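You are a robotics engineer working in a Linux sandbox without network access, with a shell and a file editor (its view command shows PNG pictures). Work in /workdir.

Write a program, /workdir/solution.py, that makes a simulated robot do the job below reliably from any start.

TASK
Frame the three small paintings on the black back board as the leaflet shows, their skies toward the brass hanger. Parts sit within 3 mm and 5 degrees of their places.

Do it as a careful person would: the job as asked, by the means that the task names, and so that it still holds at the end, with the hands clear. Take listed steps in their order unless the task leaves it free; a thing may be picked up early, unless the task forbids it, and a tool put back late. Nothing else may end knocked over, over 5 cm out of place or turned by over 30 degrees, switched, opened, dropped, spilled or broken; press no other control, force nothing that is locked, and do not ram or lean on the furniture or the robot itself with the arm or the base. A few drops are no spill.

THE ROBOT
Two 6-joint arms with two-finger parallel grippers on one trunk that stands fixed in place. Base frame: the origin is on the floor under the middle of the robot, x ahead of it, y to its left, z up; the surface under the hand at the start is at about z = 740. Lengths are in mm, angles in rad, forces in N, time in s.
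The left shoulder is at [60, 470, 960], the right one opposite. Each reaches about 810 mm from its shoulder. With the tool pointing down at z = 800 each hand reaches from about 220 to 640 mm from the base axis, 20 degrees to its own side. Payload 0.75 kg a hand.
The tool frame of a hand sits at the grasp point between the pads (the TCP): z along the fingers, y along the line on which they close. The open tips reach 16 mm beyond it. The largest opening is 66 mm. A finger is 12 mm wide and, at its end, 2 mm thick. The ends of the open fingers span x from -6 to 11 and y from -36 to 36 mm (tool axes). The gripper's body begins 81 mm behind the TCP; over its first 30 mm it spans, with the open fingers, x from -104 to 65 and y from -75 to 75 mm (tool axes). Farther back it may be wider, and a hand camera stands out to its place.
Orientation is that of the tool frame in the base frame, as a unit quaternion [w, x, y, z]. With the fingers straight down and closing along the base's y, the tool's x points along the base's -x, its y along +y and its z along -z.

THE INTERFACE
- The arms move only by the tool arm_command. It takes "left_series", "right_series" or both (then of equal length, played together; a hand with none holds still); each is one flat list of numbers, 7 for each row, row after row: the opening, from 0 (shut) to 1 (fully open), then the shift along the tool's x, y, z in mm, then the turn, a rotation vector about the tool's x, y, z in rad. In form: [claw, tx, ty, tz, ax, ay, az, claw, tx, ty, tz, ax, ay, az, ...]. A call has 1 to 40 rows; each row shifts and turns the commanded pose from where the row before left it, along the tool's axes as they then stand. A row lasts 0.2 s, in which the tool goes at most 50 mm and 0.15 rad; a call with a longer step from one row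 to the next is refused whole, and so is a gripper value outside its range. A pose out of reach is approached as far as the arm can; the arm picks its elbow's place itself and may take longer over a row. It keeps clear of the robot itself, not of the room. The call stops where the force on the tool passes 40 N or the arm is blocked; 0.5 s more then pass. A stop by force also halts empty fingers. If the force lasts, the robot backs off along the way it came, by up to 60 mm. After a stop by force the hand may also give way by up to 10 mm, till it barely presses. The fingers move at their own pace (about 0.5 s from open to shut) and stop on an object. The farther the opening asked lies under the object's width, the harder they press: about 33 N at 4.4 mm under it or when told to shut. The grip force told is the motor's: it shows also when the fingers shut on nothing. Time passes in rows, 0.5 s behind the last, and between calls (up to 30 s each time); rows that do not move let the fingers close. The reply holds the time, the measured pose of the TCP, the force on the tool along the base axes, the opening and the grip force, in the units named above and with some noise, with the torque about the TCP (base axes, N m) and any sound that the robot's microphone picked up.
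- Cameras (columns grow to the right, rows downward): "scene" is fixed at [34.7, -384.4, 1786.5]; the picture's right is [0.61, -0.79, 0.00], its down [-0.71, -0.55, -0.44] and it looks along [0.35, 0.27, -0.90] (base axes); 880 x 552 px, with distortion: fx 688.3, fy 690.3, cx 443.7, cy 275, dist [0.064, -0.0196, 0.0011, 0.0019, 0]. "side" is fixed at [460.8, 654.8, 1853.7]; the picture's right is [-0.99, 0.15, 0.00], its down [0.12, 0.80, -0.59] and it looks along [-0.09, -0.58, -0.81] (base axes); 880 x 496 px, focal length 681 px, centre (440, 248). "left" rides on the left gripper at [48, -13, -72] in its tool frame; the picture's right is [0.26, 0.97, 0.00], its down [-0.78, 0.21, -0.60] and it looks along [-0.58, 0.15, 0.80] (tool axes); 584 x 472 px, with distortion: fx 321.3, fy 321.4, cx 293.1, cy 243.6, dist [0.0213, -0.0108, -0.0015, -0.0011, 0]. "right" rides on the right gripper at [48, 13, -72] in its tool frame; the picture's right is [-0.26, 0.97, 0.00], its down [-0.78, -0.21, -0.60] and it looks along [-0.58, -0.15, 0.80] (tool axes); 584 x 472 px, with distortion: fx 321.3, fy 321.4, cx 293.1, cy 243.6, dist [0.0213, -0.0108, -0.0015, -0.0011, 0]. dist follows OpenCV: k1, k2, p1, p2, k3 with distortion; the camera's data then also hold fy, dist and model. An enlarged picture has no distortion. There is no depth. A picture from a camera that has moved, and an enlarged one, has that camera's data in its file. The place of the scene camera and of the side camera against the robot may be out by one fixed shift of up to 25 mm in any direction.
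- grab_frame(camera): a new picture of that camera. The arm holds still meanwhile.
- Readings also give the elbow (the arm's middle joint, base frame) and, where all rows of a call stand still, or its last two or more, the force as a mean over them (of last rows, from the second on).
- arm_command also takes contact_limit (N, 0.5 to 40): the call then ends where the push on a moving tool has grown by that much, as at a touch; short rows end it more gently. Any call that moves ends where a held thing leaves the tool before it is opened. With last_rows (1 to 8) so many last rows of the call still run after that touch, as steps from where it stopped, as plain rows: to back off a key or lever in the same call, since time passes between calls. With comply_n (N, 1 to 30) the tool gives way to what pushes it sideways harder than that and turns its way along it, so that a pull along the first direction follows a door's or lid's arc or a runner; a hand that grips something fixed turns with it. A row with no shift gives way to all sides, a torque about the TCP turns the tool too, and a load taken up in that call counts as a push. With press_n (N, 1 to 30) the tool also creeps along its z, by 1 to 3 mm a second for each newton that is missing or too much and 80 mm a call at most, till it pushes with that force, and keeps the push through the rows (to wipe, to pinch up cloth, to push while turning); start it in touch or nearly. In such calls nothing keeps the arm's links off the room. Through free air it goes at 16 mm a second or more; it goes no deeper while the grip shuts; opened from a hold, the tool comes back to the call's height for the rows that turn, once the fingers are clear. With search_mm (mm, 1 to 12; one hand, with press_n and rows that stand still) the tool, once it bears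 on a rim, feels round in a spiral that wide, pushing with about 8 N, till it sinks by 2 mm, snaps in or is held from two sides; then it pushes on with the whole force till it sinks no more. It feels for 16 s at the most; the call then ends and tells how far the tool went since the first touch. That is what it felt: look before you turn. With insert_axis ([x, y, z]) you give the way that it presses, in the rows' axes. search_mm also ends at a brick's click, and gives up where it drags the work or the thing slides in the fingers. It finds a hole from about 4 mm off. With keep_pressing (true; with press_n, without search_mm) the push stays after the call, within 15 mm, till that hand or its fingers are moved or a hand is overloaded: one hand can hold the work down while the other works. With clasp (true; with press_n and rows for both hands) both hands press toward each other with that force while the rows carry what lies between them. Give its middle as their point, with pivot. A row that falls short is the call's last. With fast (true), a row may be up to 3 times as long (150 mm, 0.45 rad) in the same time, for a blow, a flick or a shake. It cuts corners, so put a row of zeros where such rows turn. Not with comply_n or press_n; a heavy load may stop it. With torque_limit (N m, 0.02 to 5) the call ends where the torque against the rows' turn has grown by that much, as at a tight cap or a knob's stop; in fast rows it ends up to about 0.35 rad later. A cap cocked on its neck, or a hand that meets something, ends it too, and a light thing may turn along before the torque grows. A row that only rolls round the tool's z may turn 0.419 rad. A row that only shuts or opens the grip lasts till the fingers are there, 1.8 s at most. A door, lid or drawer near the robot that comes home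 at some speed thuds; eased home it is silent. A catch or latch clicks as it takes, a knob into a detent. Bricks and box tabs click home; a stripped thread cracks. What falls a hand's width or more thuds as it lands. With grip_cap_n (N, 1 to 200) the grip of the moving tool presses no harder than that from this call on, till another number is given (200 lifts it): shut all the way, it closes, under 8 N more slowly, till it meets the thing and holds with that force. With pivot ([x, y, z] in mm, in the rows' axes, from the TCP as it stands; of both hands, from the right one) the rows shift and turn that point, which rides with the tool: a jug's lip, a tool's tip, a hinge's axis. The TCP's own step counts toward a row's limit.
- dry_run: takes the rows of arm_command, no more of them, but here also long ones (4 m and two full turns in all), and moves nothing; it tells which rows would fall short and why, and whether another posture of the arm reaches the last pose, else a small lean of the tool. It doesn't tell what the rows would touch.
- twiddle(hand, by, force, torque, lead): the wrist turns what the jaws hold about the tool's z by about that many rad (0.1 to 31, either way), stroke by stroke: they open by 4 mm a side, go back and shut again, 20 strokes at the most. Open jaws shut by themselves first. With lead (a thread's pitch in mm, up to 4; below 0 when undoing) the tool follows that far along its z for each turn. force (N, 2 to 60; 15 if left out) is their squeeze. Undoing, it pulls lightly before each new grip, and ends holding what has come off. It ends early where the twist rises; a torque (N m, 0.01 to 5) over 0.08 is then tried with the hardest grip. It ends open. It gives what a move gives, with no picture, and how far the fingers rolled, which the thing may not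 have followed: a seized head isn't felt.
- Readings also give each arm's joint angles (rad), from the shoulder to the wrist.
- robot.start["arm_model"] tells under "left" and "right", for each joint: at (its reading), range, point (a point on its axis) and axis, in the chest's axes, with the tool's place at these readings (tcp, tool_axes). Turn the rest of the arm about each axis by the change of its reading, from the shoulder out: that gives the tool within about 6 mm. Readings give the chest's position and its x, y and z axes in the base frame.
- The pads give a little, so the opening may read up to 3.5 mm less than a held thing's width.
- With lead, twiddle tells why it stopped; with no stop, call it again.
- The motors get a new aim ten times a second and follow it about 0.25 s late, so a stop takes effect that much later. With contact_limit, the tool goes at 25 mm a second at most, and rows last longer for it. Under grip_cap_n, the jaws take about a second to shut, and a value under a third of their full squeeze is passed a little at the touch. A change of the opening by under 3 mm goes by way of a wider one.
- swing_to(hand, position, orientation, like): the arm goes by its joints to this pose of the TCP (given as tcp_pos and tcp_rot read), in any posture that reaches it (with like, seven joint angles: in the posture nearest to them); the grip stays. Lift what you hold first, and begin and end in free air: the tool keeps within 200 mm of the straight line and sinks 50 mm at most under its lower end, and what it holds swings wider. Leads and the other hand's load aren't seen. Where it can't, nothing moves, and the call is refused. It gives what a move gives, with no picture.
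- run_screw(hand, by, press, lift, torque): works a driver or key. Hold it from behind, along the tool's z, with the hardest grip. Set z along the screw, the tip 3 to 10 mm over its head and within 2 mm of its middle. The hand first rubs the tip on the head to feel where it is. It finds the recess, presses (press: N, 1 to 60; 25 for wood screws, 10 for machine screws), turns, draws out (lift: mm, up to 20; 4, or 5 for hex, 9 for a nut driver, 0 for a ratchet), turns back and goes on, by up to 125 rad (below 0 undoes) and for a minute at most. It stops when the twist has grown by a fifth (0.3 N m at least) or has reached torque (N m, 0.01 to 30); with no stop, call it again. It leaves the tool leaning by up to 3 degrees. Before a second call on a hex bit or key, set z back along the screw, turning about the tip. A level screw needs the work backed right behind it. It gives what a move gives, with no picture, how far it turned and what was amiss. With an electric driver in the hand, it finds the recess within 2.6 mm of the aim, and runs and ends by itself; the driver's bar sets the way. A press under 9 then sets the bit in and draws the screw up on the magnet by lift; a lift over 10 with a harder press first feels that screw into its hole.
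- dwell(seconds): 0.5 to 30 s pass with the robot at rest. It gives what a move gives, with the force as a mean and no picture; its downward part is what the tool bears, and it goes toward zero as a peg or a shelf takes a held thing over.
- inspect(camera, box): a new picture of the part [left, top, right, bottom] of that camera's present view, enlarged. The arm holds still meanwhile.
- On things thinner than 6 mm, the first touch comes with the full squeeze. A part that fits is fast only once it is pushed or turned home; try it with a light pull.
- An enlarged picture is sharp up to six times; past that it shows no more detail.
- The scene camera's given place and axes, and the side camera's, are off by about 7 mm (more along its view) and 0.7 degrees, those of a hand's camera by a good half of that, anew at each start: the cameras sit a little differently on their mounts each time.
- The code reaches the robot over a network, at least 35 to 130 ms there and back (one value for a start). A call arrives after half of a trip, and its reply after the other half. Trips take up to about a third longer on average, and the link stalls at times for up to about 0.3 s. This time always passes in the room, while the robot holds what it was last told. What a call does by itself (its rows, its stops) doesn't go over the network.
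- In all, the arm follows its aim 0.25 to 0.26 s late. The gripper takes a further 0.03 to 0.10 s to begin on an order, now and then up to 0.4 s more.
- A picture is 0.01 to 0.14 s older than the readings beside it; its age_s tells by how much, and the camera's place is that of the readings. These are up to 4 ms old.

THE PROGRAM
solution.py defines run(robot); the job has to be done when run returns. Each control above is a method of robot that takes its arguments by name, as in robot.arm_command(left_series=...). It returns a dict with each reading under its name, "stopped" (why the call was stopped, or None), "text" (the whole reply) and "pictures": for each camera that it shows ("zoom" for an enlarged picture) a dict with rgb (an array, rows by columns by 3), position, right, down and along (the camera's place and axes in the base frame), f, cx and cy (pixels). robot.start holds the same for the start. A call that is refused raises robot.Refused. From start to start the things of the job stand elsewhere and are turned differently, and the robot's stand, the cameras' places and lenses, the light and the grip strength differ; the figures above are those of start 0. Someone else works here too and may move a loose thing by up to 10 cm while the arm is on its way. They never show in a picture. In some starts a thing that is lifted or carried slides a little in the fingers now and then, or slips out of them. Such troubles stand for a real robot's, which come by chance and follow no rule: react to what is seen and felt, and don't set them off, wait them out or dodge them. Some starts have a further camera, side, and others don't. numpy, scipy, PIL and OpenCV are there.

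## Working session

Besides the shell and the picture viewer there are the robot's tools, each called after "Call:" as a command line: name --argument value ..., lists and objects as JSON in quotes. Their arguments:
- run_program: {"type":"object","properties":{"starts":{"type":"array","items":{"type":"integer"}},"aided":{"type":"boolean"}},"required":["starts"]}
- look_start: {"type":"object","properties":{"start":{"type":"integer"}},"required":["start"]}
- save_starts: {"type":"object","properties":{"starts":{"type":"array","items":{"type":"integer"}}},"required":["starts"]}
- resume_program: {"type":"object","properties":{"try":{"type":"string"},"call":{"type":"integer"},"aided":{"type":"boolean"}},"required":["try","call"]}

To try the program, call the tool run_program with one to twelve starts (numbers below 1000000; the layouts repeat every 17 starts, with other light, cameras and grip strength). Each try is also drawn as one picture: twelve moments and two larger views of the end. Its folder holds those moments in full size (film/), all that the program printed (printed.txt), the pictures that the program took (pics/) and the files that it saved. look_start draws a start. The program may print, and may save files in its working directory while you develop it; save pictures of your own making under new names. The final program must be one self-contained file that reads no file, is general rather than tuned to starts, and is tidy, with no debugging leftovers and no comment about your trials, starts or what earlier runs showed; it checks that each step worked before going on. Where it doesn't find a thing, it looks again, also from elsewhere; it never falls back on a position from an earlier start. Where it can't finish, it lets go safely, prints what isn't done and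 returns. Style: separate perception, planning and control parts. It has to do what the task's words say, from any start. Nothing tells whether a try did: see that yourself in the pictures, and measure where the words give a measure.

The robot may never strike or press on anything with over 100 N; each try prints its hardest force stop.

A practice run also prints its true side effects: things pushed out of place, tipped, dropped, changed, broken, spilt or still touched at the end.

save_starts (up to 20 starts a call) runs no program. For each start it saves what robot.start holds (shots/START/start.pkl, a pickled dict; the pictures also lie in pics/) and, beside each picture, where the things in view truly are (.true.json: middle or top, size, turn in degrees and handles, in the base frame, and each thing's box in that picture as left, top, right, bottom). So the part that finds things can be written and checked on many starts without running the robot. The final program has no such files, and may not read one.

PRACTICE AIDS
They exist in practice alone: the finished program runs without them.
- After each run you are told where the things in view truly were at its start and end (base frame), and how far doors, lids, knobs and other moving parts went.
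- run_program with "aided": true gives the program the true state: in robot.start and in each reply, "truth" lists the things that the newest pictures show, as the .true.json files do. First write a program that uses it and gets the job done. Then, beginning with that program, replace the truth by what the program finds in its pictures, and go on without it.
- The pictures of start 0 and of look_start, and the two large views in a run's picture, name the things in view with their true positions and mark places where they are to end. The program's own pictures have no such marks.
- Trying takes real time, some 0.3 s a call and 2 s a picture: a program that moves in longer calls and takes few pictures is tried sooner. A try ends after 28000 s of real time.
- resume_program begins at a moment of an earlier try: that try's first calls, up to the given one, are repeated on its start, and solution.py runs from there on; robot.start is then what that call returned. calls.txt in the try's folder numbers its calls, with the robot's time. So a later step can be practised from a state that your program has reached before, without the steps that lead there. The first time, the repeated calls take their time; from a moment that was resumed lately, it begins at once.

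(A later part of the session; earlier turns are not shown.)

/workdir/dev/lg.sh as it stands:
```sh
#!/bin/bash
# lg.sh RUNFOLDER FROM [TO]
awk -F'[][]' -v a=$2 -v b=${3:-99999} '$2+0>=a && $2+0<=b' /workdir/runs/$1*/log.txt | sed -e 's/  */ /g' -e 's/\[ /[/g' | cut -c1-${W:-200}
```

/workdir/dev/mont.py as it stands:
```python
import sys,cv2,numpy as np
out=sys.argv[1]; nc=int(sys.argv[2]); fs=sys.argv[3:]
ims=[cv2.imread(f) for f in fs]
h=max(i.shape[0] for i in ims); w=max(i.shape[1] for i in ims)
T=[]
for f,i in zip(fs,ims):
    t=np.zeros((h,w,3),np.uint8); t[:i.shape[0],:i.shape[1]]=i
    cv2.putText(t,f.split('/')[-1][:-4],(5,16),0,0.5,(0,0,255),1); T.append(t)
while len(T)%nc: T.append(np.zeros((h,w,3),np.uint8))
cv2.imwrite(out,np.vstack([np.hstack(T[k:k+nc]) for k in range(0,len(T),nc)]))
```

```bash
cd /workdir; ls runs/024_start38/film | head -5; W=220 dev/lg.sh 024_start38 605 645 | grep -v "surprise\|SEAT" | head -70; python3 dev/mont.py v/a.png 2 runs/024_start38/fit_6{3[0-5],2[0-2],1[89]}.jpg 2>&1 | tail -1; ls runs/024_start38/fit_6[1-4]*
```

```text
00_0s.png
01_46s.png
02_101s.png
03_146s.png
04_204s.png
[605] fit right back sup 0.97 wk 0.95 n 287 lk 0.84 v 0.41 d [0.27 -0.11 -0.33 0.01 0.15 -0. ]
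[605] fit right long sup 1.00 wk 1.00 n 114 lk 0.60 v 0.69 d [-0.59 -0.04 2.84 -0.82 0.01 -0.08]
[605] MOVE short moulding right lean 0 off 3 cost 3.0 place
[606] mv r n19 to [563. -280. 880.] miss [-0.6 0.2 -1. ] dq [-746 -218 290 288 65 -686] e [-2.9 1.3 1.1 9.8 0.6 -7.3]
[607] fit right short sup 1.00 wk 1.00 n 66 lk 0.68 v 0.74 d [-0.08 -0. 1.11 -0.18 -0.04 -0.09]
[608] mv r n4 to [563. -280. 800.] miss [1. 2. 2.] dq [2 103 83 -9 -191 7] e [2.4 0.1 -7.5 1. 3.5 7.2]
[609] fit right short sup 1.00 wk 1.00 n 93 lk 0.76 v 0.76 d [-0.59 -0.03 0.95 -0.19 0.12 -0.06]
[610] mv r n2 to [563. -280. 784.] miss [0.8 -0.9 -0.8] dq [-4 27 10 -1 -35 -6] e [-1.4 0.3 2.3 -1.9 -6.4 -8.8]
[619] creep True 9 z 761.0 0.8,-0.9,22.2/-8 0.6,-1.2,19.6/-8 0.2,-1.5,17.6/-8 -0.9,-1.5,13.9/-9 -1.9,-1.3,8.5/-9 -0.9,-1.0,7.1/-1 -0.3,0.2,4.8/-1 0.3,0.5,3.5/-1 1.7,1.2,2.0/-1 0.7,1.2,-0.1/-1
[621] fit right short* sup 0.98 wk 0.98 n 145 lk 0.68 v 0.66 d [0.13 -0.1 -0.25 -1.22 -0.19 -0.07]
[622] mv r n3 to [562. -279. 816.] miss [-2. 1.5 -4.8] dq [4 -91 -22 -12 114 9] e [3.1 6.3 5.2 2.7 -6.1 2.6]
[623] STOPPED stopped in row 18 (right hand): the held thing left the tool; the commanded pose is now the measured one t: 897.3
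[623] PRINT Setback: the right arm was stopped: stopped in row 18 (right hand): the held thing left the tool; the commanded pose is now the measured one.
[624] mv r n2 to [523. -241. 855.] miss [0.8 -0.7 0.4] dq [0 -62 -40 0 101 -1] e [-1.1 2.4 -5.9 -2.2 5.5 -0.2]
[625] mv r n27 to [398. -286. 987.] miss [-1.2 0.1 3.5] dq [37 -575 457 9 111 1917] e [0.1 -12.4 4.3 3.1 -2.6 1. ]
[628] fit scene back sup 0.99 wk 0.98 n 512 lk 0.87 v 1.00 d [-0.26 -0.23 -1.3 0.23 0.01 0.01]
[628] fit scene fores sup 0.99 wk 0.98 n 75 lk 0.86 v 1.00 d [-0.02 -0.05 -0.56 0.14 -0.14 0.01]
[628] fit scene lake sup 0.98 wk 0.97 n 72 lk 0.90 v 1.00 d [-0.18 -0.07 -0.71 0.19 -0.14 -0.01]
[628] fit scene field sup 0.99 wk 0.98 n 78 lk 0.84 v 1.00 d [0.27 0.57 -0.28 0.73 0.2 -0.04]
[628] fit scene long sup 0.99 wk 0.99 n 100 lk 0.80 v 1.00 d [0.35 0.19 0.24 -0.16 -0.02 0.03]
[628] fit scene long sup 1.00 wk 0.99 n 143 lk 0.85 v 1.00 d [0.32 0.2 0.49 -0.25 0.06 -0.1 ]
[629] fit scene short sup 0.99 wk 0.99 n 165 lk 0.75 v 1.00 d [-0.41 0.11 1.17 0.18 0.09 0. ]
[630] fit scene short sup 0.54 wk 0.09 n 103 lk 0.70 v 1.00 d [11.38 -0.13 26.57 -2.71 0.26 0.79]
[630] fit scene short sup 0.63 wk 0.08 n 120 lk 0.36 v 1.00 d [2.81 3.73 4.45 -0.8 -0.05 0.8 ]
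[631] fit scene short sup 0.53 wk 0.21 n 47 lk 0.49 v 0.91 d [0.97 0.34 5.74 0.01 -0.09 -0.16]
[631] fit scene short sup 0.40 wk 0.17 n 57 lk 0.18 v 0.91 d [0.61 0.68 -0.09 -0. 0. -0.19]
[632] fit scene short sup 0.29 wk 0.18 n 54 lk 0.11 v 1.00 d [-6.45 -3.47 -18.98 0.83 -0.56 4.12]
[632] fit scene short sup 0.42 wk 0.16 n 88 lk 0.17 v 1.00 d [-1.78 9.94 9.72 -2.43 -0.03 4.48]
[633] fit scene short sup 0.20 wk 0.09 n 53 lk 0.06 v 1.00 d [-0.78 2.83 -6.44 0.07 -0.59 0.24]
[633] fit scene short sup 0.18 wk 0.06 n 50 lk -0.37 v 1.00 d [-0.38 -9.48 -15.68 0.07 0.03 -0.12]
[634] fit scene short sup 0.02 wk 0.02 n 4 lk 0.17 v 0.79 d [1.6 -0.79 -0.99 0.09 0. 0.05]
[634] fit scene short sup 0.09 wk 0.10 n 15 lk 0.21 v 0.62 d [-7.79 -5.59 -2.2 0.07 -0.18 0.62]
[635] fit scene short sup 0.20 wk 0.11 n 41 lk 0.24 v 1.00 d [3.84 1.12 6.25 0.58 -0.06 -0.25]
[635] fit scene short sup 0.18 wk 0.08 n 37 lk 0.17 v 1.00 d [-10.83 -5.13 6.55 -2.84 0.04 0.24]
[637] fit side short sup 0.19 wk 0.20 n 13 lk 0.29 v 1.00 d [-0.4 -2.79 -3.38 0.21 0.14 -2.05]
[637] fit side short sup 0.19 wk 0.09 n 16 lk 0.25 v 1.00 d [1.83 0.84 -5.28 0.33 0.41 -5.53]
[638] fit side short sup 0.43 wk 0.09 n 120 lk 0.55 v 0.85 d [-2.41 9.89 -16.93 -2.47 0.44 -5.13]
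[638] fit side short sup 0.30 wk 0.08 n 82 lk 0.30 v 0.86 d [4.27 -2.35 1.84 0.11 -0.05 -5.27]
[639] fit side short sup 0.49 wk 0.07 n 121 lk 0.53 v 0.73 d [3.06 6.58 -19.73 -2.44 0.49 -5.12]
[639] fit side short sup 0.41 wk 0.13 n 84 lk 0.31 v 0.74 d [-3.12 1.8 0.42 0. -0.39 -5.11]
[640] fit side short sup 0.47 wk 0.33 n 56 lk 0.37 v 1.00 d [1.93 -4.81 3.64 0.45 0.48 -0.52]
[640] fit side short sup 0.35 wk 0.25 n 41 lk 0.19 v 1.00 d [-0.45 -4.91 3.52 1.46 0.42 -0.06]
[641] fit side short sup 0.26 wk 0.27 n 45 lk 0.03 v 1.00 d [2.8 -7.88 -8.16 0.52 0.91 -5.26]
[641] fit side short sup 0.21 wk 0.22 n 33 lk 0.43 v 1.00 d [-3.18 3.94 3.17 0.4 -0.91 -4.81]
[642] fit side short sup 0.43 wk 0.12 n 102 lk 0.51 v 1.00 d [2.2 0.34 -1.71 14.08 -4.01 1.66]
[642] fit side short sup 0.76 wk 0.56 n 201 lk 0.72 v 1.00 d [4.78 -1.55 -11.89 -3.98 -0.21 -2.83]
[643] mv l n25 to [296. 323. 959.] miss [-3.4 0.2 -0.1] dq [1615 88 290 -23 -572 -91] e [-0.1 -8.1 7. 9.7 4.8 -6.4]
[644] fit left short sup 0.53 wk 0.25 n 19 lk 0.54 v 0.81 d [2.1 1.8 3.52 -0.33 0.08 -0.17]
[644] fit left short sup 0.39 wk 0.09 n 22 lk 0.22 v 0.83 d [4.37 -1.12 -4.63 -0.07 0.59 -0.21]
[644] fit left short sup 0.35 wk 0.13 n 21 lk 0.40 v 0.91 d [-2.83 1.42 4.94 -0.32 0.33 0.1 ]
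[644] fit left short sup 0.23 wk 0.25 n 11 lk 0.17 v 0.88 d [0.27 5.26 1.54 0.19 -0.03 -0.16]
[644] fit left short sup 0.00 wk 0.01 n 0 lk 0.18 v 0.78 d [0.66 -0.41 -0.02 0.08 0.05 0.19]
[644] fit left short sup 0.03 wk 0.06 n 1 lk 0.25 v 0.66 d [-3.59 -3.82 -0.79 0.21 -0.16 -0.98]
[644] fit left short sup 0.37 wk 0.18 n 18 lk 0.41 v 0.92 d [3.37 0.59 -4.63 -0.06 0.28 0.09]
[644] fit left short sup 0.18 wk 0.10 n 8 lk 0.14 v 0.92 d [-0.29 5.24 0.43 0.08 -0.02 -0.15]
[644] fit left short sup 0.05 wk 0.07 n 5 lk 0.28 v 0.83 d [6.87 1.24 -7.95 -0.2 -0.13 2.14]
[644] fit left short sup 0.02 wk 0.03 n 2 lk 0.11 v 0.87 d [0. -0.94 -1.05 -0.02 -0.1 0.22]
[644] fit left short sup 0.26 wk 0.28 n 7 lk 0.13 v 0.84 d [0.52 5.16 13.92 -0.17 0.18 -0.16]
[644] fit left short sup 0.19 wk 0.21 n 6 lk 0.23 v 0.87 d [0.11 1.98 -5.85 -0.03 -0.73 -1.06]
[645] mv l n8 to [464. 306. 959.] miss [-1.2 1.7 -0.2] dq [-168 510 -572 -14 59 30] e [-3.4 0.2 -0.9 1.9 10.1 -1.1]
AttributeError: 'NoneType' object has no attribute 'shape'
runs/024_start38/fit_621.jpg
runs/024_start38/fit_628.jpg
runs/024_start38/fit_629.jpg
runs/024_start38/fit_630.jpg
runs/024_start38/fit_631.jpg
runs/024_start38/fit_632.jpg
runs/024_start38/fit_633.jpg
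runs/024_start38/fit_634.jpg
runs/024_start38/fit_635.jpg
runs/024_start38/fit_637.jpg
runs/024_start38/fit_638.jpg
runs/024_start38/fit_639.jpg
runs/024_start38/fit_640.jpg
runs/024_start38/fit_641.jpg
runs/024_start38/fit_642.jpg
runs/024_start38/fit_644.jpg
runs/024_start38/fit_646.jpg
```

```bash
cd /workdir && python3 dev/mont.py v/a.png 2 runs/024_start38/fit_{621,630,642,049}.jpg; W=220 dev/lg.sh 024_start38 36 52 | grep -v "surprise"; W=330 dev/lg.sh 024_start38 425 520 | grep -v "surprise\|mv "
```

```text
[36] mv r n2 to [365. -168. 784.] miss [-0.3 -1.8 -0.7] dq [-23 53 -32 -1 -31 -25] e [-3.3 -0.1 3.6 2.1 0.6 -2.9]
[47] creep True 11 z 761.0 -0.3,-1.8,22.3/2 1.4,0.1,20.7/1 1.7,0.1,18.1/1 2.2,0.4,14.8/1 2.0,1.8,14.7/-0 0.8,2.0,14.2/-0 0.4,1.8,13.6/-0 -0.5,-0.4,11.5/-1 -1.0,-1.1,8.4/-1 -0.7,-1.0,6.0/-1 -1.4,-1.5,2.9/-1 -1.6,-1.5,0.8/
[49] fit right long * sup 0.59 wk 0.16 n 96 lk 0.63 v 0.60 d [0.1 0.23 0.55 -0.19 0.4 1.43]
[49] fit right long * sup 0.59 wk 0.16 n 96 lk 0.64 v 0.60 d [1.24 0.23 0.48 -0.25 0.59 1.4 ]
[49] fit right long * sup 0.59 wk 0.17 n 97 lk 0.63 v 0.60 d [0. 0.19 0.54 -0.31 0.69 1.37]
[49] PRINT Setback: the long moulding is not in the hand as it was.
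[50] mv r n3 to [363. -170. 817.] miss [0.1 -0.8 -1.3] dq [-1 -119 -18 2 138 -2] e [-0.3 2.3 1.6 -3.2 -2.2 10.2]
[51] mv r n2 to [340. -163. 817.] miss [-0.2 1. -0.9] dq [50 -32 52 3 -21 -30] e [3.2 2.7 -1.1 -3.2 -2.8 -0.4]
[52] fit right long * sup 0.61 wk 0.16 n 100 lk 0.58 v 0.60 d [0.06 0.28 0.48 -0.06 0.49 1.34]
[52] fit right long * sup 0.60 wk 0.16 n 99 lk 0.60 v 0.60 d [1.94 0.39 0.52 0.14 0.74 1.29]
[52] fit right long * sup 0.62 wk 0.17 n 103 lk 0.58 v 0.60 d [0. 0.31 0.53 -0.01 0.82 1.27]
[425] creep False 10 z 751.0 -2.2,-0.5,11.9/5 -2.1,-0.1,11.8/6 -2.0,-0.1,11.8/6 -2.0,-0.1,11.8/6 -0.5,1.7,11.7/1 -0.3,1.8,11.7/-0 -0.2,1.8,11.7/-1 -0.3,1.4,11.7/-0 -0.3,1.4,11.7/-1 -0.4,1.2,11.8/-1 -0.5,0.5,11.7/-1
[435] creep False 10 z 751.0 3.5,0.5,11.7/-1 3.4,-0.0,11.7/-3 3.2,-1.1,11.8/-2 2.6,-2.1,11.6/2 2.3,-2.6,11.5/4 1.9,-3.2,11.5/5 1.8,-3.2,11.5/3 1.8,-3.2,11.6/4 2.0,-2.8,11.6/8 2.0,-2.9,11.6/8 2.0,-2.8,11.6/8
[445] creep False 10 z 751.0 -0.0,-4.3,11.6/8 -0.0,-4.1,11.6/8 0.5,-2.2,11.6/11 0.5,-1.7,11.6/11 1.3,-0.1,11.6/9 1.5,0.4,11.7/10 1.7,1.4,11.4/10 1.6,1.2,11.4/9 1.3,1.1,11.4/7 0.9,0.5,11.5/7 -1.8,-1.0,11.4/7
[455] creep False 10 z 751.0 -1.8,2.0,11.4/7 -1.9,1.9,11.4/7 -2.0,1.9,11.4/7 -2.0,1.8,11.5/7 -2.1,1.7,11.5/5 -2.1,1.7,11.5/5 -2.1,1.7,11.5/5 -2.1,1.6,11.5/4 -2.2,1.5,11.4/3 -2.1,1.4,11.5/3 -2.2,1.3,11.5/1
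[455] down 1 [-2.16 -0.16 11.51 0.19 0.56 0.06]
[457] fit right back sup 0.96 wk 0.93 n 119 lk 0.91 v 0.16 d [-0.22 0.09 -0.15 -0.01 -0.03 0.01]
[457] fit right long * sup 0.96 wk 0.96 n 116 lk 0.75 v 0.63 d [-0.67 0.2 -0.17 0.1 0.18 0.16]
[457] push 13.3 [-2.21 -0.03 11.79 0.41 0.64 0.11]
[460] fit right back sup 0.96 wk 0.95 n 192 lk 0.89 v 0.29 d [-0.16 -0.12 -0.12 0.35 -0.02 -0.03]
[460] fit right long * sup 0.90 wk 0.28 n 128 lk 0.71 v 0.63 d [-0.67 0.01 0.27 0.21 -0.06 -0.02]
[460] fit right long * sup 0.92 wk 0.83 n 128 lk 0.69 v 0.65 d [-4.96 0.12 0.26 0.59 -0.09 -0.02]
[463] fit right back sup 1.00 wk 0.99 n 128 lk 0.90 v 0.20 d [-0.09 0.03 -0.38 -0.09 -0.08 0.07]
[463] fit right long * sup 0.97 wk 0.97 n 134 lk 0.75 v 0.63 d [-0.75 0.1 0.14 0.11 0.31 0.01]
[468] creep True 5 z 767.0 -1.6,-0.4,11.9/4 -0.8,0.9,8.9/5 -0.6,1.7,5.9/4 -0.7,1.8,2.2/3 -0.2,1.3,2.2/3 -0.2,0.2,-1.6/0
[469] fit right back sup 0.97 wk 0.93 n 110 lk 0.90 v 0.18 d [0.35 -0.04 -1.25 -0.13 -0.06 -0.09]
[469] fit right long * sup 0.96 wk 0.96 n 110 lk 0.77 v 0.63 d [-0.71 0.02 0.34 0.18 0.13 -0.01]
[476] creep False 7 z 751.0 -0.6,0.5,12.9/0 -0.4,0.2,12.5/-0 -0.8,-0.7,12.7/4 -1.0,-1.0,12.5/5 -0.9,-1.1,12.7/5 -0.9,-1.0,12.7/5 -0.9,-0.9,12.6/5 0.2,0.4,12.7/6
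[486] creep False 10 z 751.0 -1.8,0.4,12.7/6 -1.6,0.6,12.7/6 -1.3,0.9,12.7/6 -1.3,0.9,12.5/6 -0.9,1.1,12.5/5 0.8,1.1,12.4/0 0.9,1.0,12.4/0 0.8,0.9,12.3/0 0.6,-1.0,12.4/3 0.6,-1.1,12.4/3 0.6,-1.2,12.4/3
[496] creep False 10 z 751.0 4.6,-1.2,12.4/3 4.5,-1.2,12.4/3 4.4,-1.5,12.4/3 4.4,-1.2,12.3/3 3.7,-2.8,12.1/8 3.7,-2.8,12.1/8 3.7,-2.8,12.1/9 3.6,-2.8,12.1/9 3.5,-2.8,12.1/9 3.4,-2.8,12.2/11 1.8,-1.1,12.6/15
[506] creep False 10 z 751.0 -0.2,-2.6,12.6/15 -3.6,-0.1,12.2/2 -3.6,0.2,12.1/2 -3.6,0.4,12.2/0 -3.5,0.7,12.1/-7 -3.4,1.0,12.1/-8 -2.0,3.3,12.1/-13 -2.0,3.4,12.1/-13 -2.1,1.9,11.9/-2 -2.1,1.8,12.0/-1 -2.1,1.7,11.9/-1
[516] creep False 10 z 751.0 -2.1,4.7,11.9/-1 -2.1,4.7,12.0/-3 -1.6,4.0,12.2/-5 -1.0,2.7,11.9/-3 -0.8,1.4,12.2/-3 1.5,-1.5,12.0/-1 1.5,-1.9,12.0/1 1.5,-1.9,12.0/2 1.5,-1.9,12.0/1 1.5,-2.1,12.0/1 1.5,-2.0,12.0/2
[516] down 1 [1.48 -3.51 11.97 -0.4 0.58 0.09]
[518] fit right back sup 0.98 wk 0.97 n 131 lk 0.90 v 0.16 d [-0.06 -0.33 0.15 -0.6 -0.21 0.19]
[518] fit right long * sup 0.97 wk 0.97 n 136 lk 0.76 v 0.63 d [-0.67 0.16 0.1 0.16 -0.05 -0.07]
[518] push 13.3 [1.22 -3.38 11.53 -0.18 0.74 0.07]
[519] PRINT Setback: the long moulding does not go into its place.
```

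View /workdir/v/a.png

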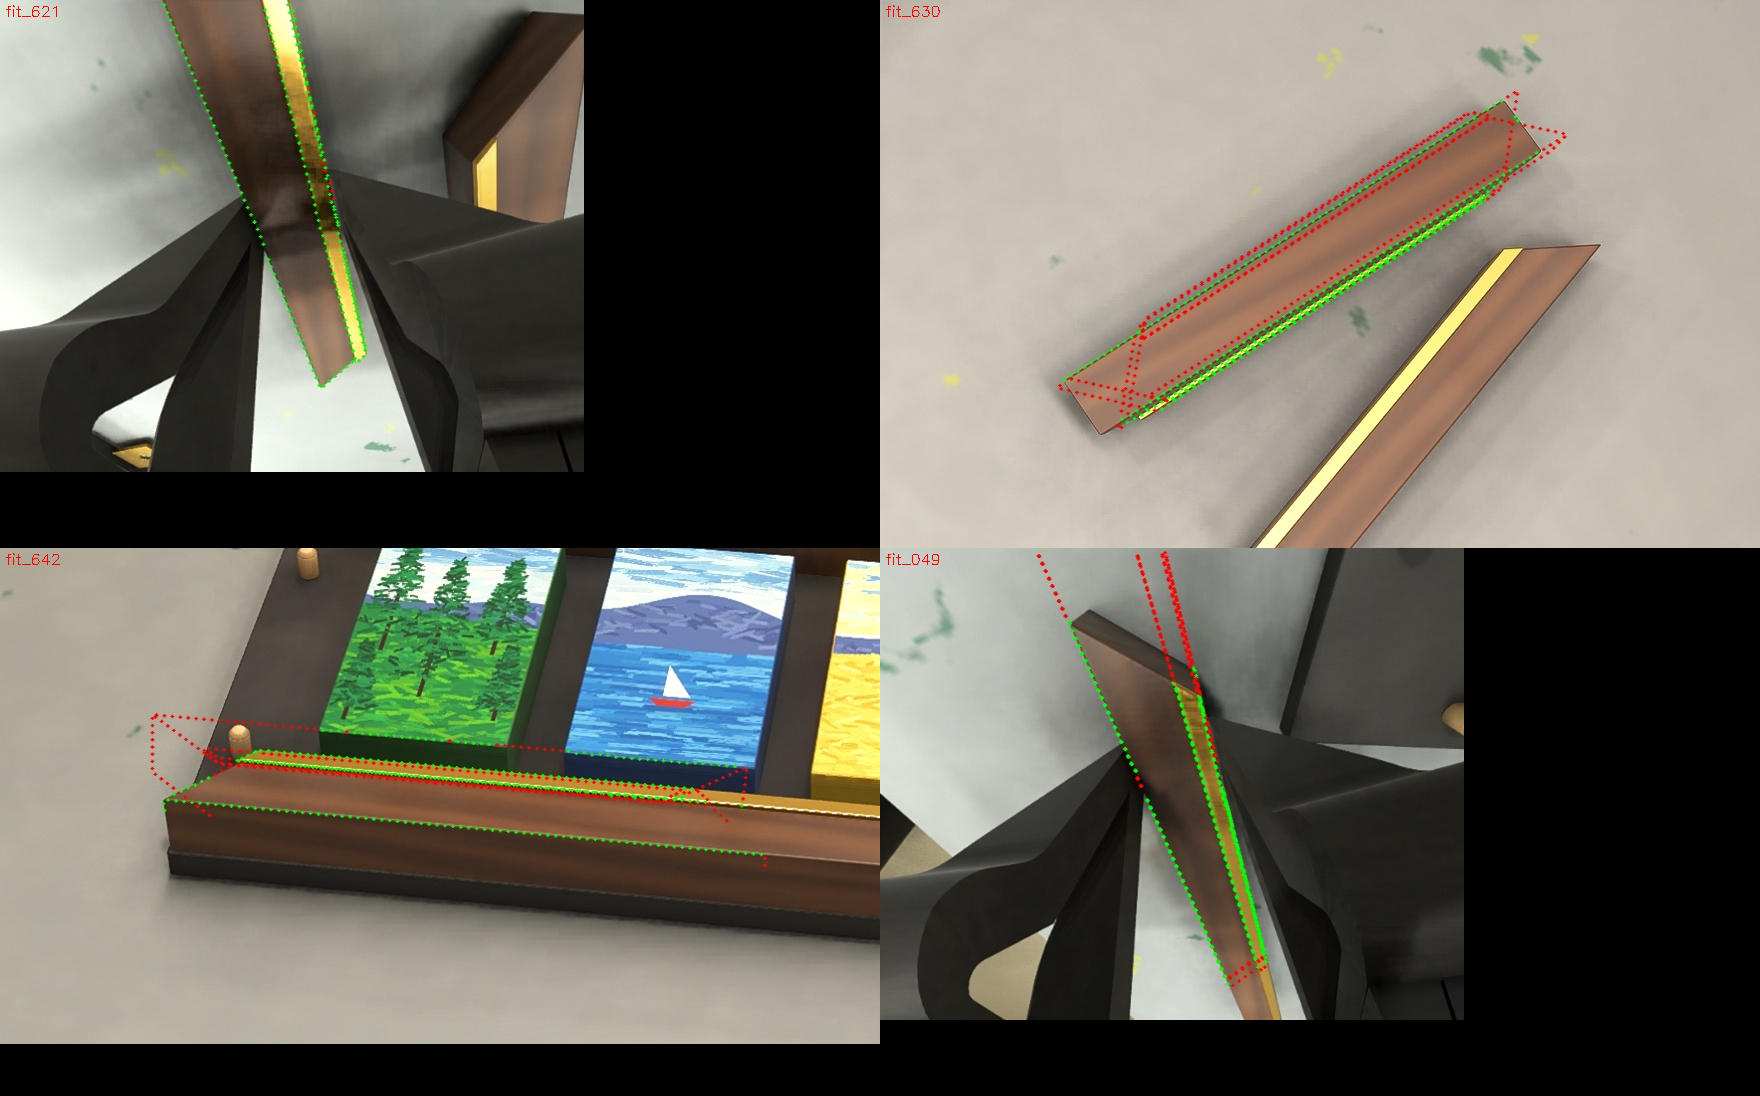

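```bash
cd /workdir && ls runs/024_start38/fit_{3[3-9],4,5}*| tr '\n' ' '; W=250 dev/lg.sh 024_start38 30 36 | grep -v "mv "; W=250 dev/lg.sh 024_start38 325 415 | grep -v "mv \|creep False 10"; W=200 dev/lg.sh 024_start38 457 470 | grep -v "mv \|creep"
```

```text
runs/024_start38/fit_341.jpg runs/024_start38/fit_345.jpg runs/024_start38/fit_348.jpg runs/024_start38/fit_352.jpg runs/024_start38/fit_395.jpg runs/024_start38/fit_398.jpg runs/024_start38/fit_401.jpg runs/024_start38/fit_408.jpg runs/024_start38/fit_457.jpg runs/024_start38/fit_460.jpg runs/024_start38/fit_463.jpg runs/024_start38/fit_469.jpg runs/024_start38/fit_518.jpg runs/024_start38/fit_522.jpg runs/024_start38/fit_538.jpg runs/024_start38/fit_539.jpg runs/024_start38/fit_540.jpg runs/024_start38/fit_541.jpg runs/024_start38/fit_545.jpg runs/024_start38/fit_547.jpg runs/024_start38/fit_560.jpg runs/024_start38/fit_564.jpg runs/024_start38/fit_567.jpg runs/024_start38/fit_574.jpg [31] mount right True [-0.99 -0.37 3.02 -0.23 -0.1 0.16] joints [4. 3. -1. -28. -11. -57.]
[31] fit right back sup 0.97 wk 0.95 n 255 lk 0.95 v 0.82 d [0.19 -0.3 -0.16 -0.34 0.13 -0.1 ]
[31] surprise 2 sd [1.59 1.41 0.14 0.05 0.05 0.33] err [1.6 5.1 -0. -0. 0. -0. ]
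[31] MOVE long moulding right lean 0 off 3 cost 6.3 (array([315., -310.]), np.float64(-90.0))
[33] fit right long sup 1.00 wk 1.00 n 80 lk 0.76 v 0.66 d [-0.3 -1.87 1.51 -0.31 -0.06 0.02]
[33] surprise 4 sd [1.88 1.26 0.15 0.05 0.05 0.28] err [2.8 4.7 0. -0. -0. 0.4]
[35] fit right long sup 0.00 wk 0.01 n 0 lk -0.03 v 0.66 d [-0. 0.13 -0.01 -0.02 0.01 0.06]
[35] fit right long sup 0.94 wk 0.15 n 91 lk 0.82 v 0.65 d [-0.13 11.08 1.21 -0.72 0.4 0.4 ]
[35] surprise 291 sd [60.03 1.31 0.21 0.07 0.07 0.32] err [-63.5 2.5 0.1 -0. 0. -0.2]
[325] fit right long sup 1.00 wk 1.00 n 63 lk 0.86 v 0.60 d [0.14 -0.7 1.41 -0.06 0.07 -0.03]
[325] surprise 2 sd [0.82 0.73 0.15 0.05 0.05 0.17] err [1. 2.7 -0. 0. 0. 0.3]
[325] fit right back sup 0.99 wk 0.98 n 160 lk 0.84 v 0.91 d [-0.51 0.79 -0.04 0.12 0.05 0.13]
[325] surprise 1 sd [0.45 0.44 0.13 0.04 0.04 0.08] err [-3.7 1.6 -0.1 -0. 0.1 -0.7]
[327] fit right long sup 1.00 wk 1.00 n 70 lk 0.81 v 0.71 d [0.8 -0.22 1.48 0.04 -0.42 -0.07]
[327] surprise 5 sd [0.72 0.62 0.14 0.05 0.05 0.13] err [1. 2.4 0. 0. -0. 0.3]
[339] creep True 11 z 763.0 -0.5,0.7,23.1/-1 -0.5,-0.3,20.4/-1 -1.6,-0.3,17.3/1 -1.9,-0.7,14.5/2 -2.5,-0.7,13.3/3 -1.9,-0.9,11.6/3 -0.4,-0.2,10.4/1 1.4,-1.1,7.9/10 1.3,-0.0,6.2/9 1.4,0.6,3.2/5 1.6,0.2,1.2/10 1.0,1.6,-0.2/3
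[341] fit right long * sup 0.95 wk 0.95 n 114 lk 0.75 v 0.67 d [0.14 0.09 0.26 -0.08 -0.17 0.28]
[341] surprise 0 sd [0.59 0.16 0.31 0.43 0.18 0.11] err [0.3 2.2 0.4 -0.3 -0.1 -0.6]
[345] fit right back sup 0.96 wk 0.96 n 182 lk 0.89 v 0.30 d [-0.09 0.08 -0.4 0.28 -0.12 0.07]
[345] surprise 2 sd [0.44 0.42 0.13 0.04 0.04 0.08] err [-3.7 1.6 -0.1 0. 0.1 -0.7]
[345] fit right long * sup 0.87 wk 0.17 n 121 lk 0.69 v 0.68 d [-0.1 -0.2 -0.17 0.85 -1.13 -0.03]
[345] fit right long * sup 0.90 wk 0.90 n 123 lk 0.71 v 0.66 d [2.54 -0.04 -0.49 1.15 -1.58 -0.13]
[345] surprise 67 sd [2.3 0.19 0.23 0.39 0.15 0.1 ] err [8.2 2.5 7.7 0.8 -1.2 -0.3]
[348] fit right back sup 1.00 wk 1.00 n 122 lk 0.91 v 0.18 d [-0.21 -0.07 -0.13 -0.16 -0.14 -0.02]
[348] surprise 1 sd [0.43 0.4 0.13 0.04 0.04 0.08] err [-3.7 1.5 -0.1 0. 0.1 -0.7]
[348] fit right long * sup 0.96 wk 0.96 n 121 lk 0.75 v 0.63 d [-2.36 0.24 -0.49 0.12 -0.11 -0.01]
[348] surprise 2 sd [1.73 0.13 0.19 0.29 0.14 0.08] err [7.6 2.3 4.1 -0.2 0.2 0.4]
[351] creep True 3 z 767.0 -0.4,-0.9,8.2/1 0.2,-0.7,5.5/1 1.1,1.1,1.9/-1 0.7,0.7,-1.0/-1
[352] fit right back sup 0.98 wk 0.97 n 131 lk 0.90 v 0.18 d [0.31 0.17 0.07 -0.14 -0.12 0.05]
[352] surprise 3 sd [0.43 0.4 0.13 0.04 0.04 0.08] err [-3.7 1.6 -0.1 0. 0. -0.7]
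[352] fit right long * sup 0.93 wk 0.93 n 123 lk 0.77 v 0.63 d [-1.31 -0.02 0.14 0.23 -0.31 -0.08]
[352] surprise 2 sd [1.51 0.12 0.17 0.28 0.12 0.06] err [7.4 2. 5. 0.5 -0.2 0.3]
[360] creep False 8 z 751.0 0.5,0.7,15.1/-1 0.2,-0.3,15.1/-1 -0.1,-0.6,13.6/-1 -0.4,-2.0,13.3/-5 -0.5,-2.0,11.8/-3 -0.5,-2.0,11.8/-3 -0.3,-1.1,11.9/5 -0.2,-1.0,11.8/3 -0.2,-0.7,11.9/3
[383] creep False 3 z 751.0 0.3,-2.9,11.7/11 0.2,-2.9,12.0/10 0.1,-2.2,11.7/3 0.6,0.6,11.9/-4
[393] down 1 [-2.65 -1.15 11.73 -0.56 0.81 -0.65]
[395] fit right back sup 1.00 wk 0.99 n 126 lk 0.90 v 0.16 d [0.12 0.09 -0.18 -0.03 -0.19 0.11]
[395] surprise 2 sd [0.42 0.4 0.13 0.04 0.04 0.08] err [-3.7 1.6 -0.1 0. 0. -0.7]
[395] fit right long * sup 0.95 wk 0.95 n 117 lk 0.75 v 0.63 d [-1.48 0.2 -0.23 0.16 -0.1 0.1 ]
[395] surprise 2 sd [1.36 0.1 0.15 0.23 0.12 0.06] err [7.2 2.2 1.6 -0.5 0.9 -0.2]
[395] push 13.8 [-2.81 -0.92 11.75 -0.48 0.85 -0.55]
[398] fit right back sup 0.97 wk 0.97 n 180 lk 0.90 v 0.29 d [-0.04 0.2 -0.68 0.3 -0.06 0.05]
[398] surprise 3 sd [0.42 0.39 0.13 0.04 0.04 0.07] err [-3.7 1.6 -0.1 0. 0. -0.7]
[398] fit right long * sup 0.90 wk 0.84 n 127 lk 0.70 v 0.63 d [-1.61 -0.01 0.14 0.19 -0.2 -0.01]
[398] surprise 1 sd [1.26 0.09 0.14 0.23 0.11 0.05] err [6.4 2.1 3.7 -0.4 0.1 0. ]
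[401] fit right back sup 0.98 wk 0.96 n 141 lk 0.89 v 0.21 d [-0.13 -0.03 0.12 -0.23 -0.16 0.07]
[401] surprise 3 sd [0.42 0.39 0.13 0.04 0.04 0.07] err [-3.7 1.6 -0.1 0. 0. -0.7]
[401] fit right long * sup 0.94 wk 0.94 n 126 lk 0.76 v 0.63 d [-0.88 0.03 0.12 0.16 0. 0.03]
[401] surprise 1 sd [1.17 0.09 0.13 0.22 0.1 0.05] err [6.8 1.6 3.2 0.3 0.4 0.2]
[407] creep True 6 z 767.0 -4.1,1.5,10.3/-3 -3.5,2.1,7.5/-3 -2.0,0.8,6.7/-3 -0.9,-0.0,5.9/-2 -0.8,-0.1,4.0/-1 -0.3,-0.1,2.1/-2 -0.1,0.0,-0.3/-2
[408] fit right back sup 0.97 wk 0.94 n 109 lk 0.90 v 0.17 d [0.23 0.09 -0.31 -0.07 -0.02 -0.03]
[408] surprise 1 sd [0.42 0.39 0.13 0.04 0.04 0.07] err [-3.7 1.6 -0.1 0. 0. -0.7]
[408] fit right long * sup 0.96 wk 0.96 n 108 lk 0.73 v 0.63 d [-0.72 0.14 -0.2 0.07 0.16 0.06]
[408] surprise 1 sd [1.11 0.08 0.12 0.21 0.1 0.04] err [6.7 2.3 2.5 0.3 0.4 0.3]
[415] creep False 7 z 751.0 -0.3,0.0,15.6/-1 -0.0,-0.1,13.9/-2 -0.2,-0.2,12.3/-1 -0.4,-0.4,11.8/-1 -0.6,-1.1,11.9/2 -0.6,-1.2,11.9/3 -0.6,-1.2,11.9/3 -0.2,-0.5,11.9/5
[457] fit right back sup 0.96 wk 0.93 n 119 lk 0.91 v 0.16 d [-0.22 0.09 -0.15 -0.01 -0.03 0.01]
[457] surprise 0 sd [0.41 0.38 0.13 0.04 0.04 0.07] err [-3.7 1.6 -0.1 0. 0. -0.7]
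[457] fit right long * sup 0.96 wk 0.96 n 116 lk 0.75 v 0.63 d [-0.67 0.2 -0.17 0.1 0.18 0.16]
[457] surprise 4 sd [1.05 0.08 0.12 0.2 0.09 0.04] err [5.8 2. 1.7 0.4 0.7 -0.5]
[457] push 13.3 [-2.21 -0.03 11.79 0.41 0.64 0.11]
[460] fit right back sup 0.96 wk 0.95 n 192 lk 0.89 v 0.29 d [-0.16 -0.12 -0.12 0.35 -0.02 -0.03]
[460] surprise 3 sd [0.41 0.38 0.13 0.04 0.04 0.07] err [-3.7 1.6 -0.1 0. 0. -0.7]
[460] fit right long * sup 0.90 wk 0.28 n 128 lk 0.71 v 0.63 d [-0.67 0.01 0.27 0.21 -0.06 -0.02]
[460] fit right long * sup 0.92 wk 0.83 n 128 lk 0.69 v 0.65 d [-4.96 0.12 0.26 0.59 -0.09 -0.02]
[460] surprise 8 sd [1. 0.08 0.11 0.2 0.09 0.04] err [6. 2.3 3. -0.2 -0.3 -0.3]
[463] fit right back sup 1.00 wk 0.99 n 128 lk 0.90 v 0.20 d [-0.09 0.03 -0.38 -0.09 -0.08 0.07]
[463] surprise 1 sd [0.41 0.38 0.13 0.04 0.04 0.07] err [-3.7 1.6 -0.1 0. 0. -0.7]
[463] fit right long * sup 0.97 wk 0.97 n 134 lk 0.75 v 0.63 d [-0.75 0.1 0.14 0.11 0.31 0.01]
[463] surprise 6 sd [0.95 0.08 0.1 0.2 0.09 0.04] err [5.4 1.7 1.8 -0.2 0.2 -0.4]
[469] fit right back sup 0.97 wk 0.93 n 110 lk 0.90 v 0.18 d [0.35 -0.04 -1.25 -0.13 -0.06 -0.09]
[469] surprise 11 sd [0.41 0.38 0.13 0.04 0.04 0.07] err [-3.7 1.6 -0.1 0. 0. -0.7]
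[469] fit right long * sup 0.96 wk 0.96 n 110 lk 0.77 v 0.63 d [-0.71 0.02 0.34 0.18 0.13 -0.01]
[469] surprise 3 sd [0.92 0.07 0.1 0.2 0.08 0.04] err [5.4 1.8 2.7 0.3 -0. 0.4]
```

```bash
cd /workdir && ls && wc -l src/*.py
```

```text
dev
pics
runs
shots
solution.py
src
start0
tab.py
v
  100 src/00_head.py
   50 src/10_shapes.py
   93 src/15_things.py
   66 src/20_kin.py
  265 src/30_edges.py
  113 src/35_search.py
   54 src/37_table.py
  167 src/40_world.py
  195 src/45_eyes.py
  361 src/50_plan.py
  131 src/60_control.py
  344 src/70_job.py
 1939 total
```

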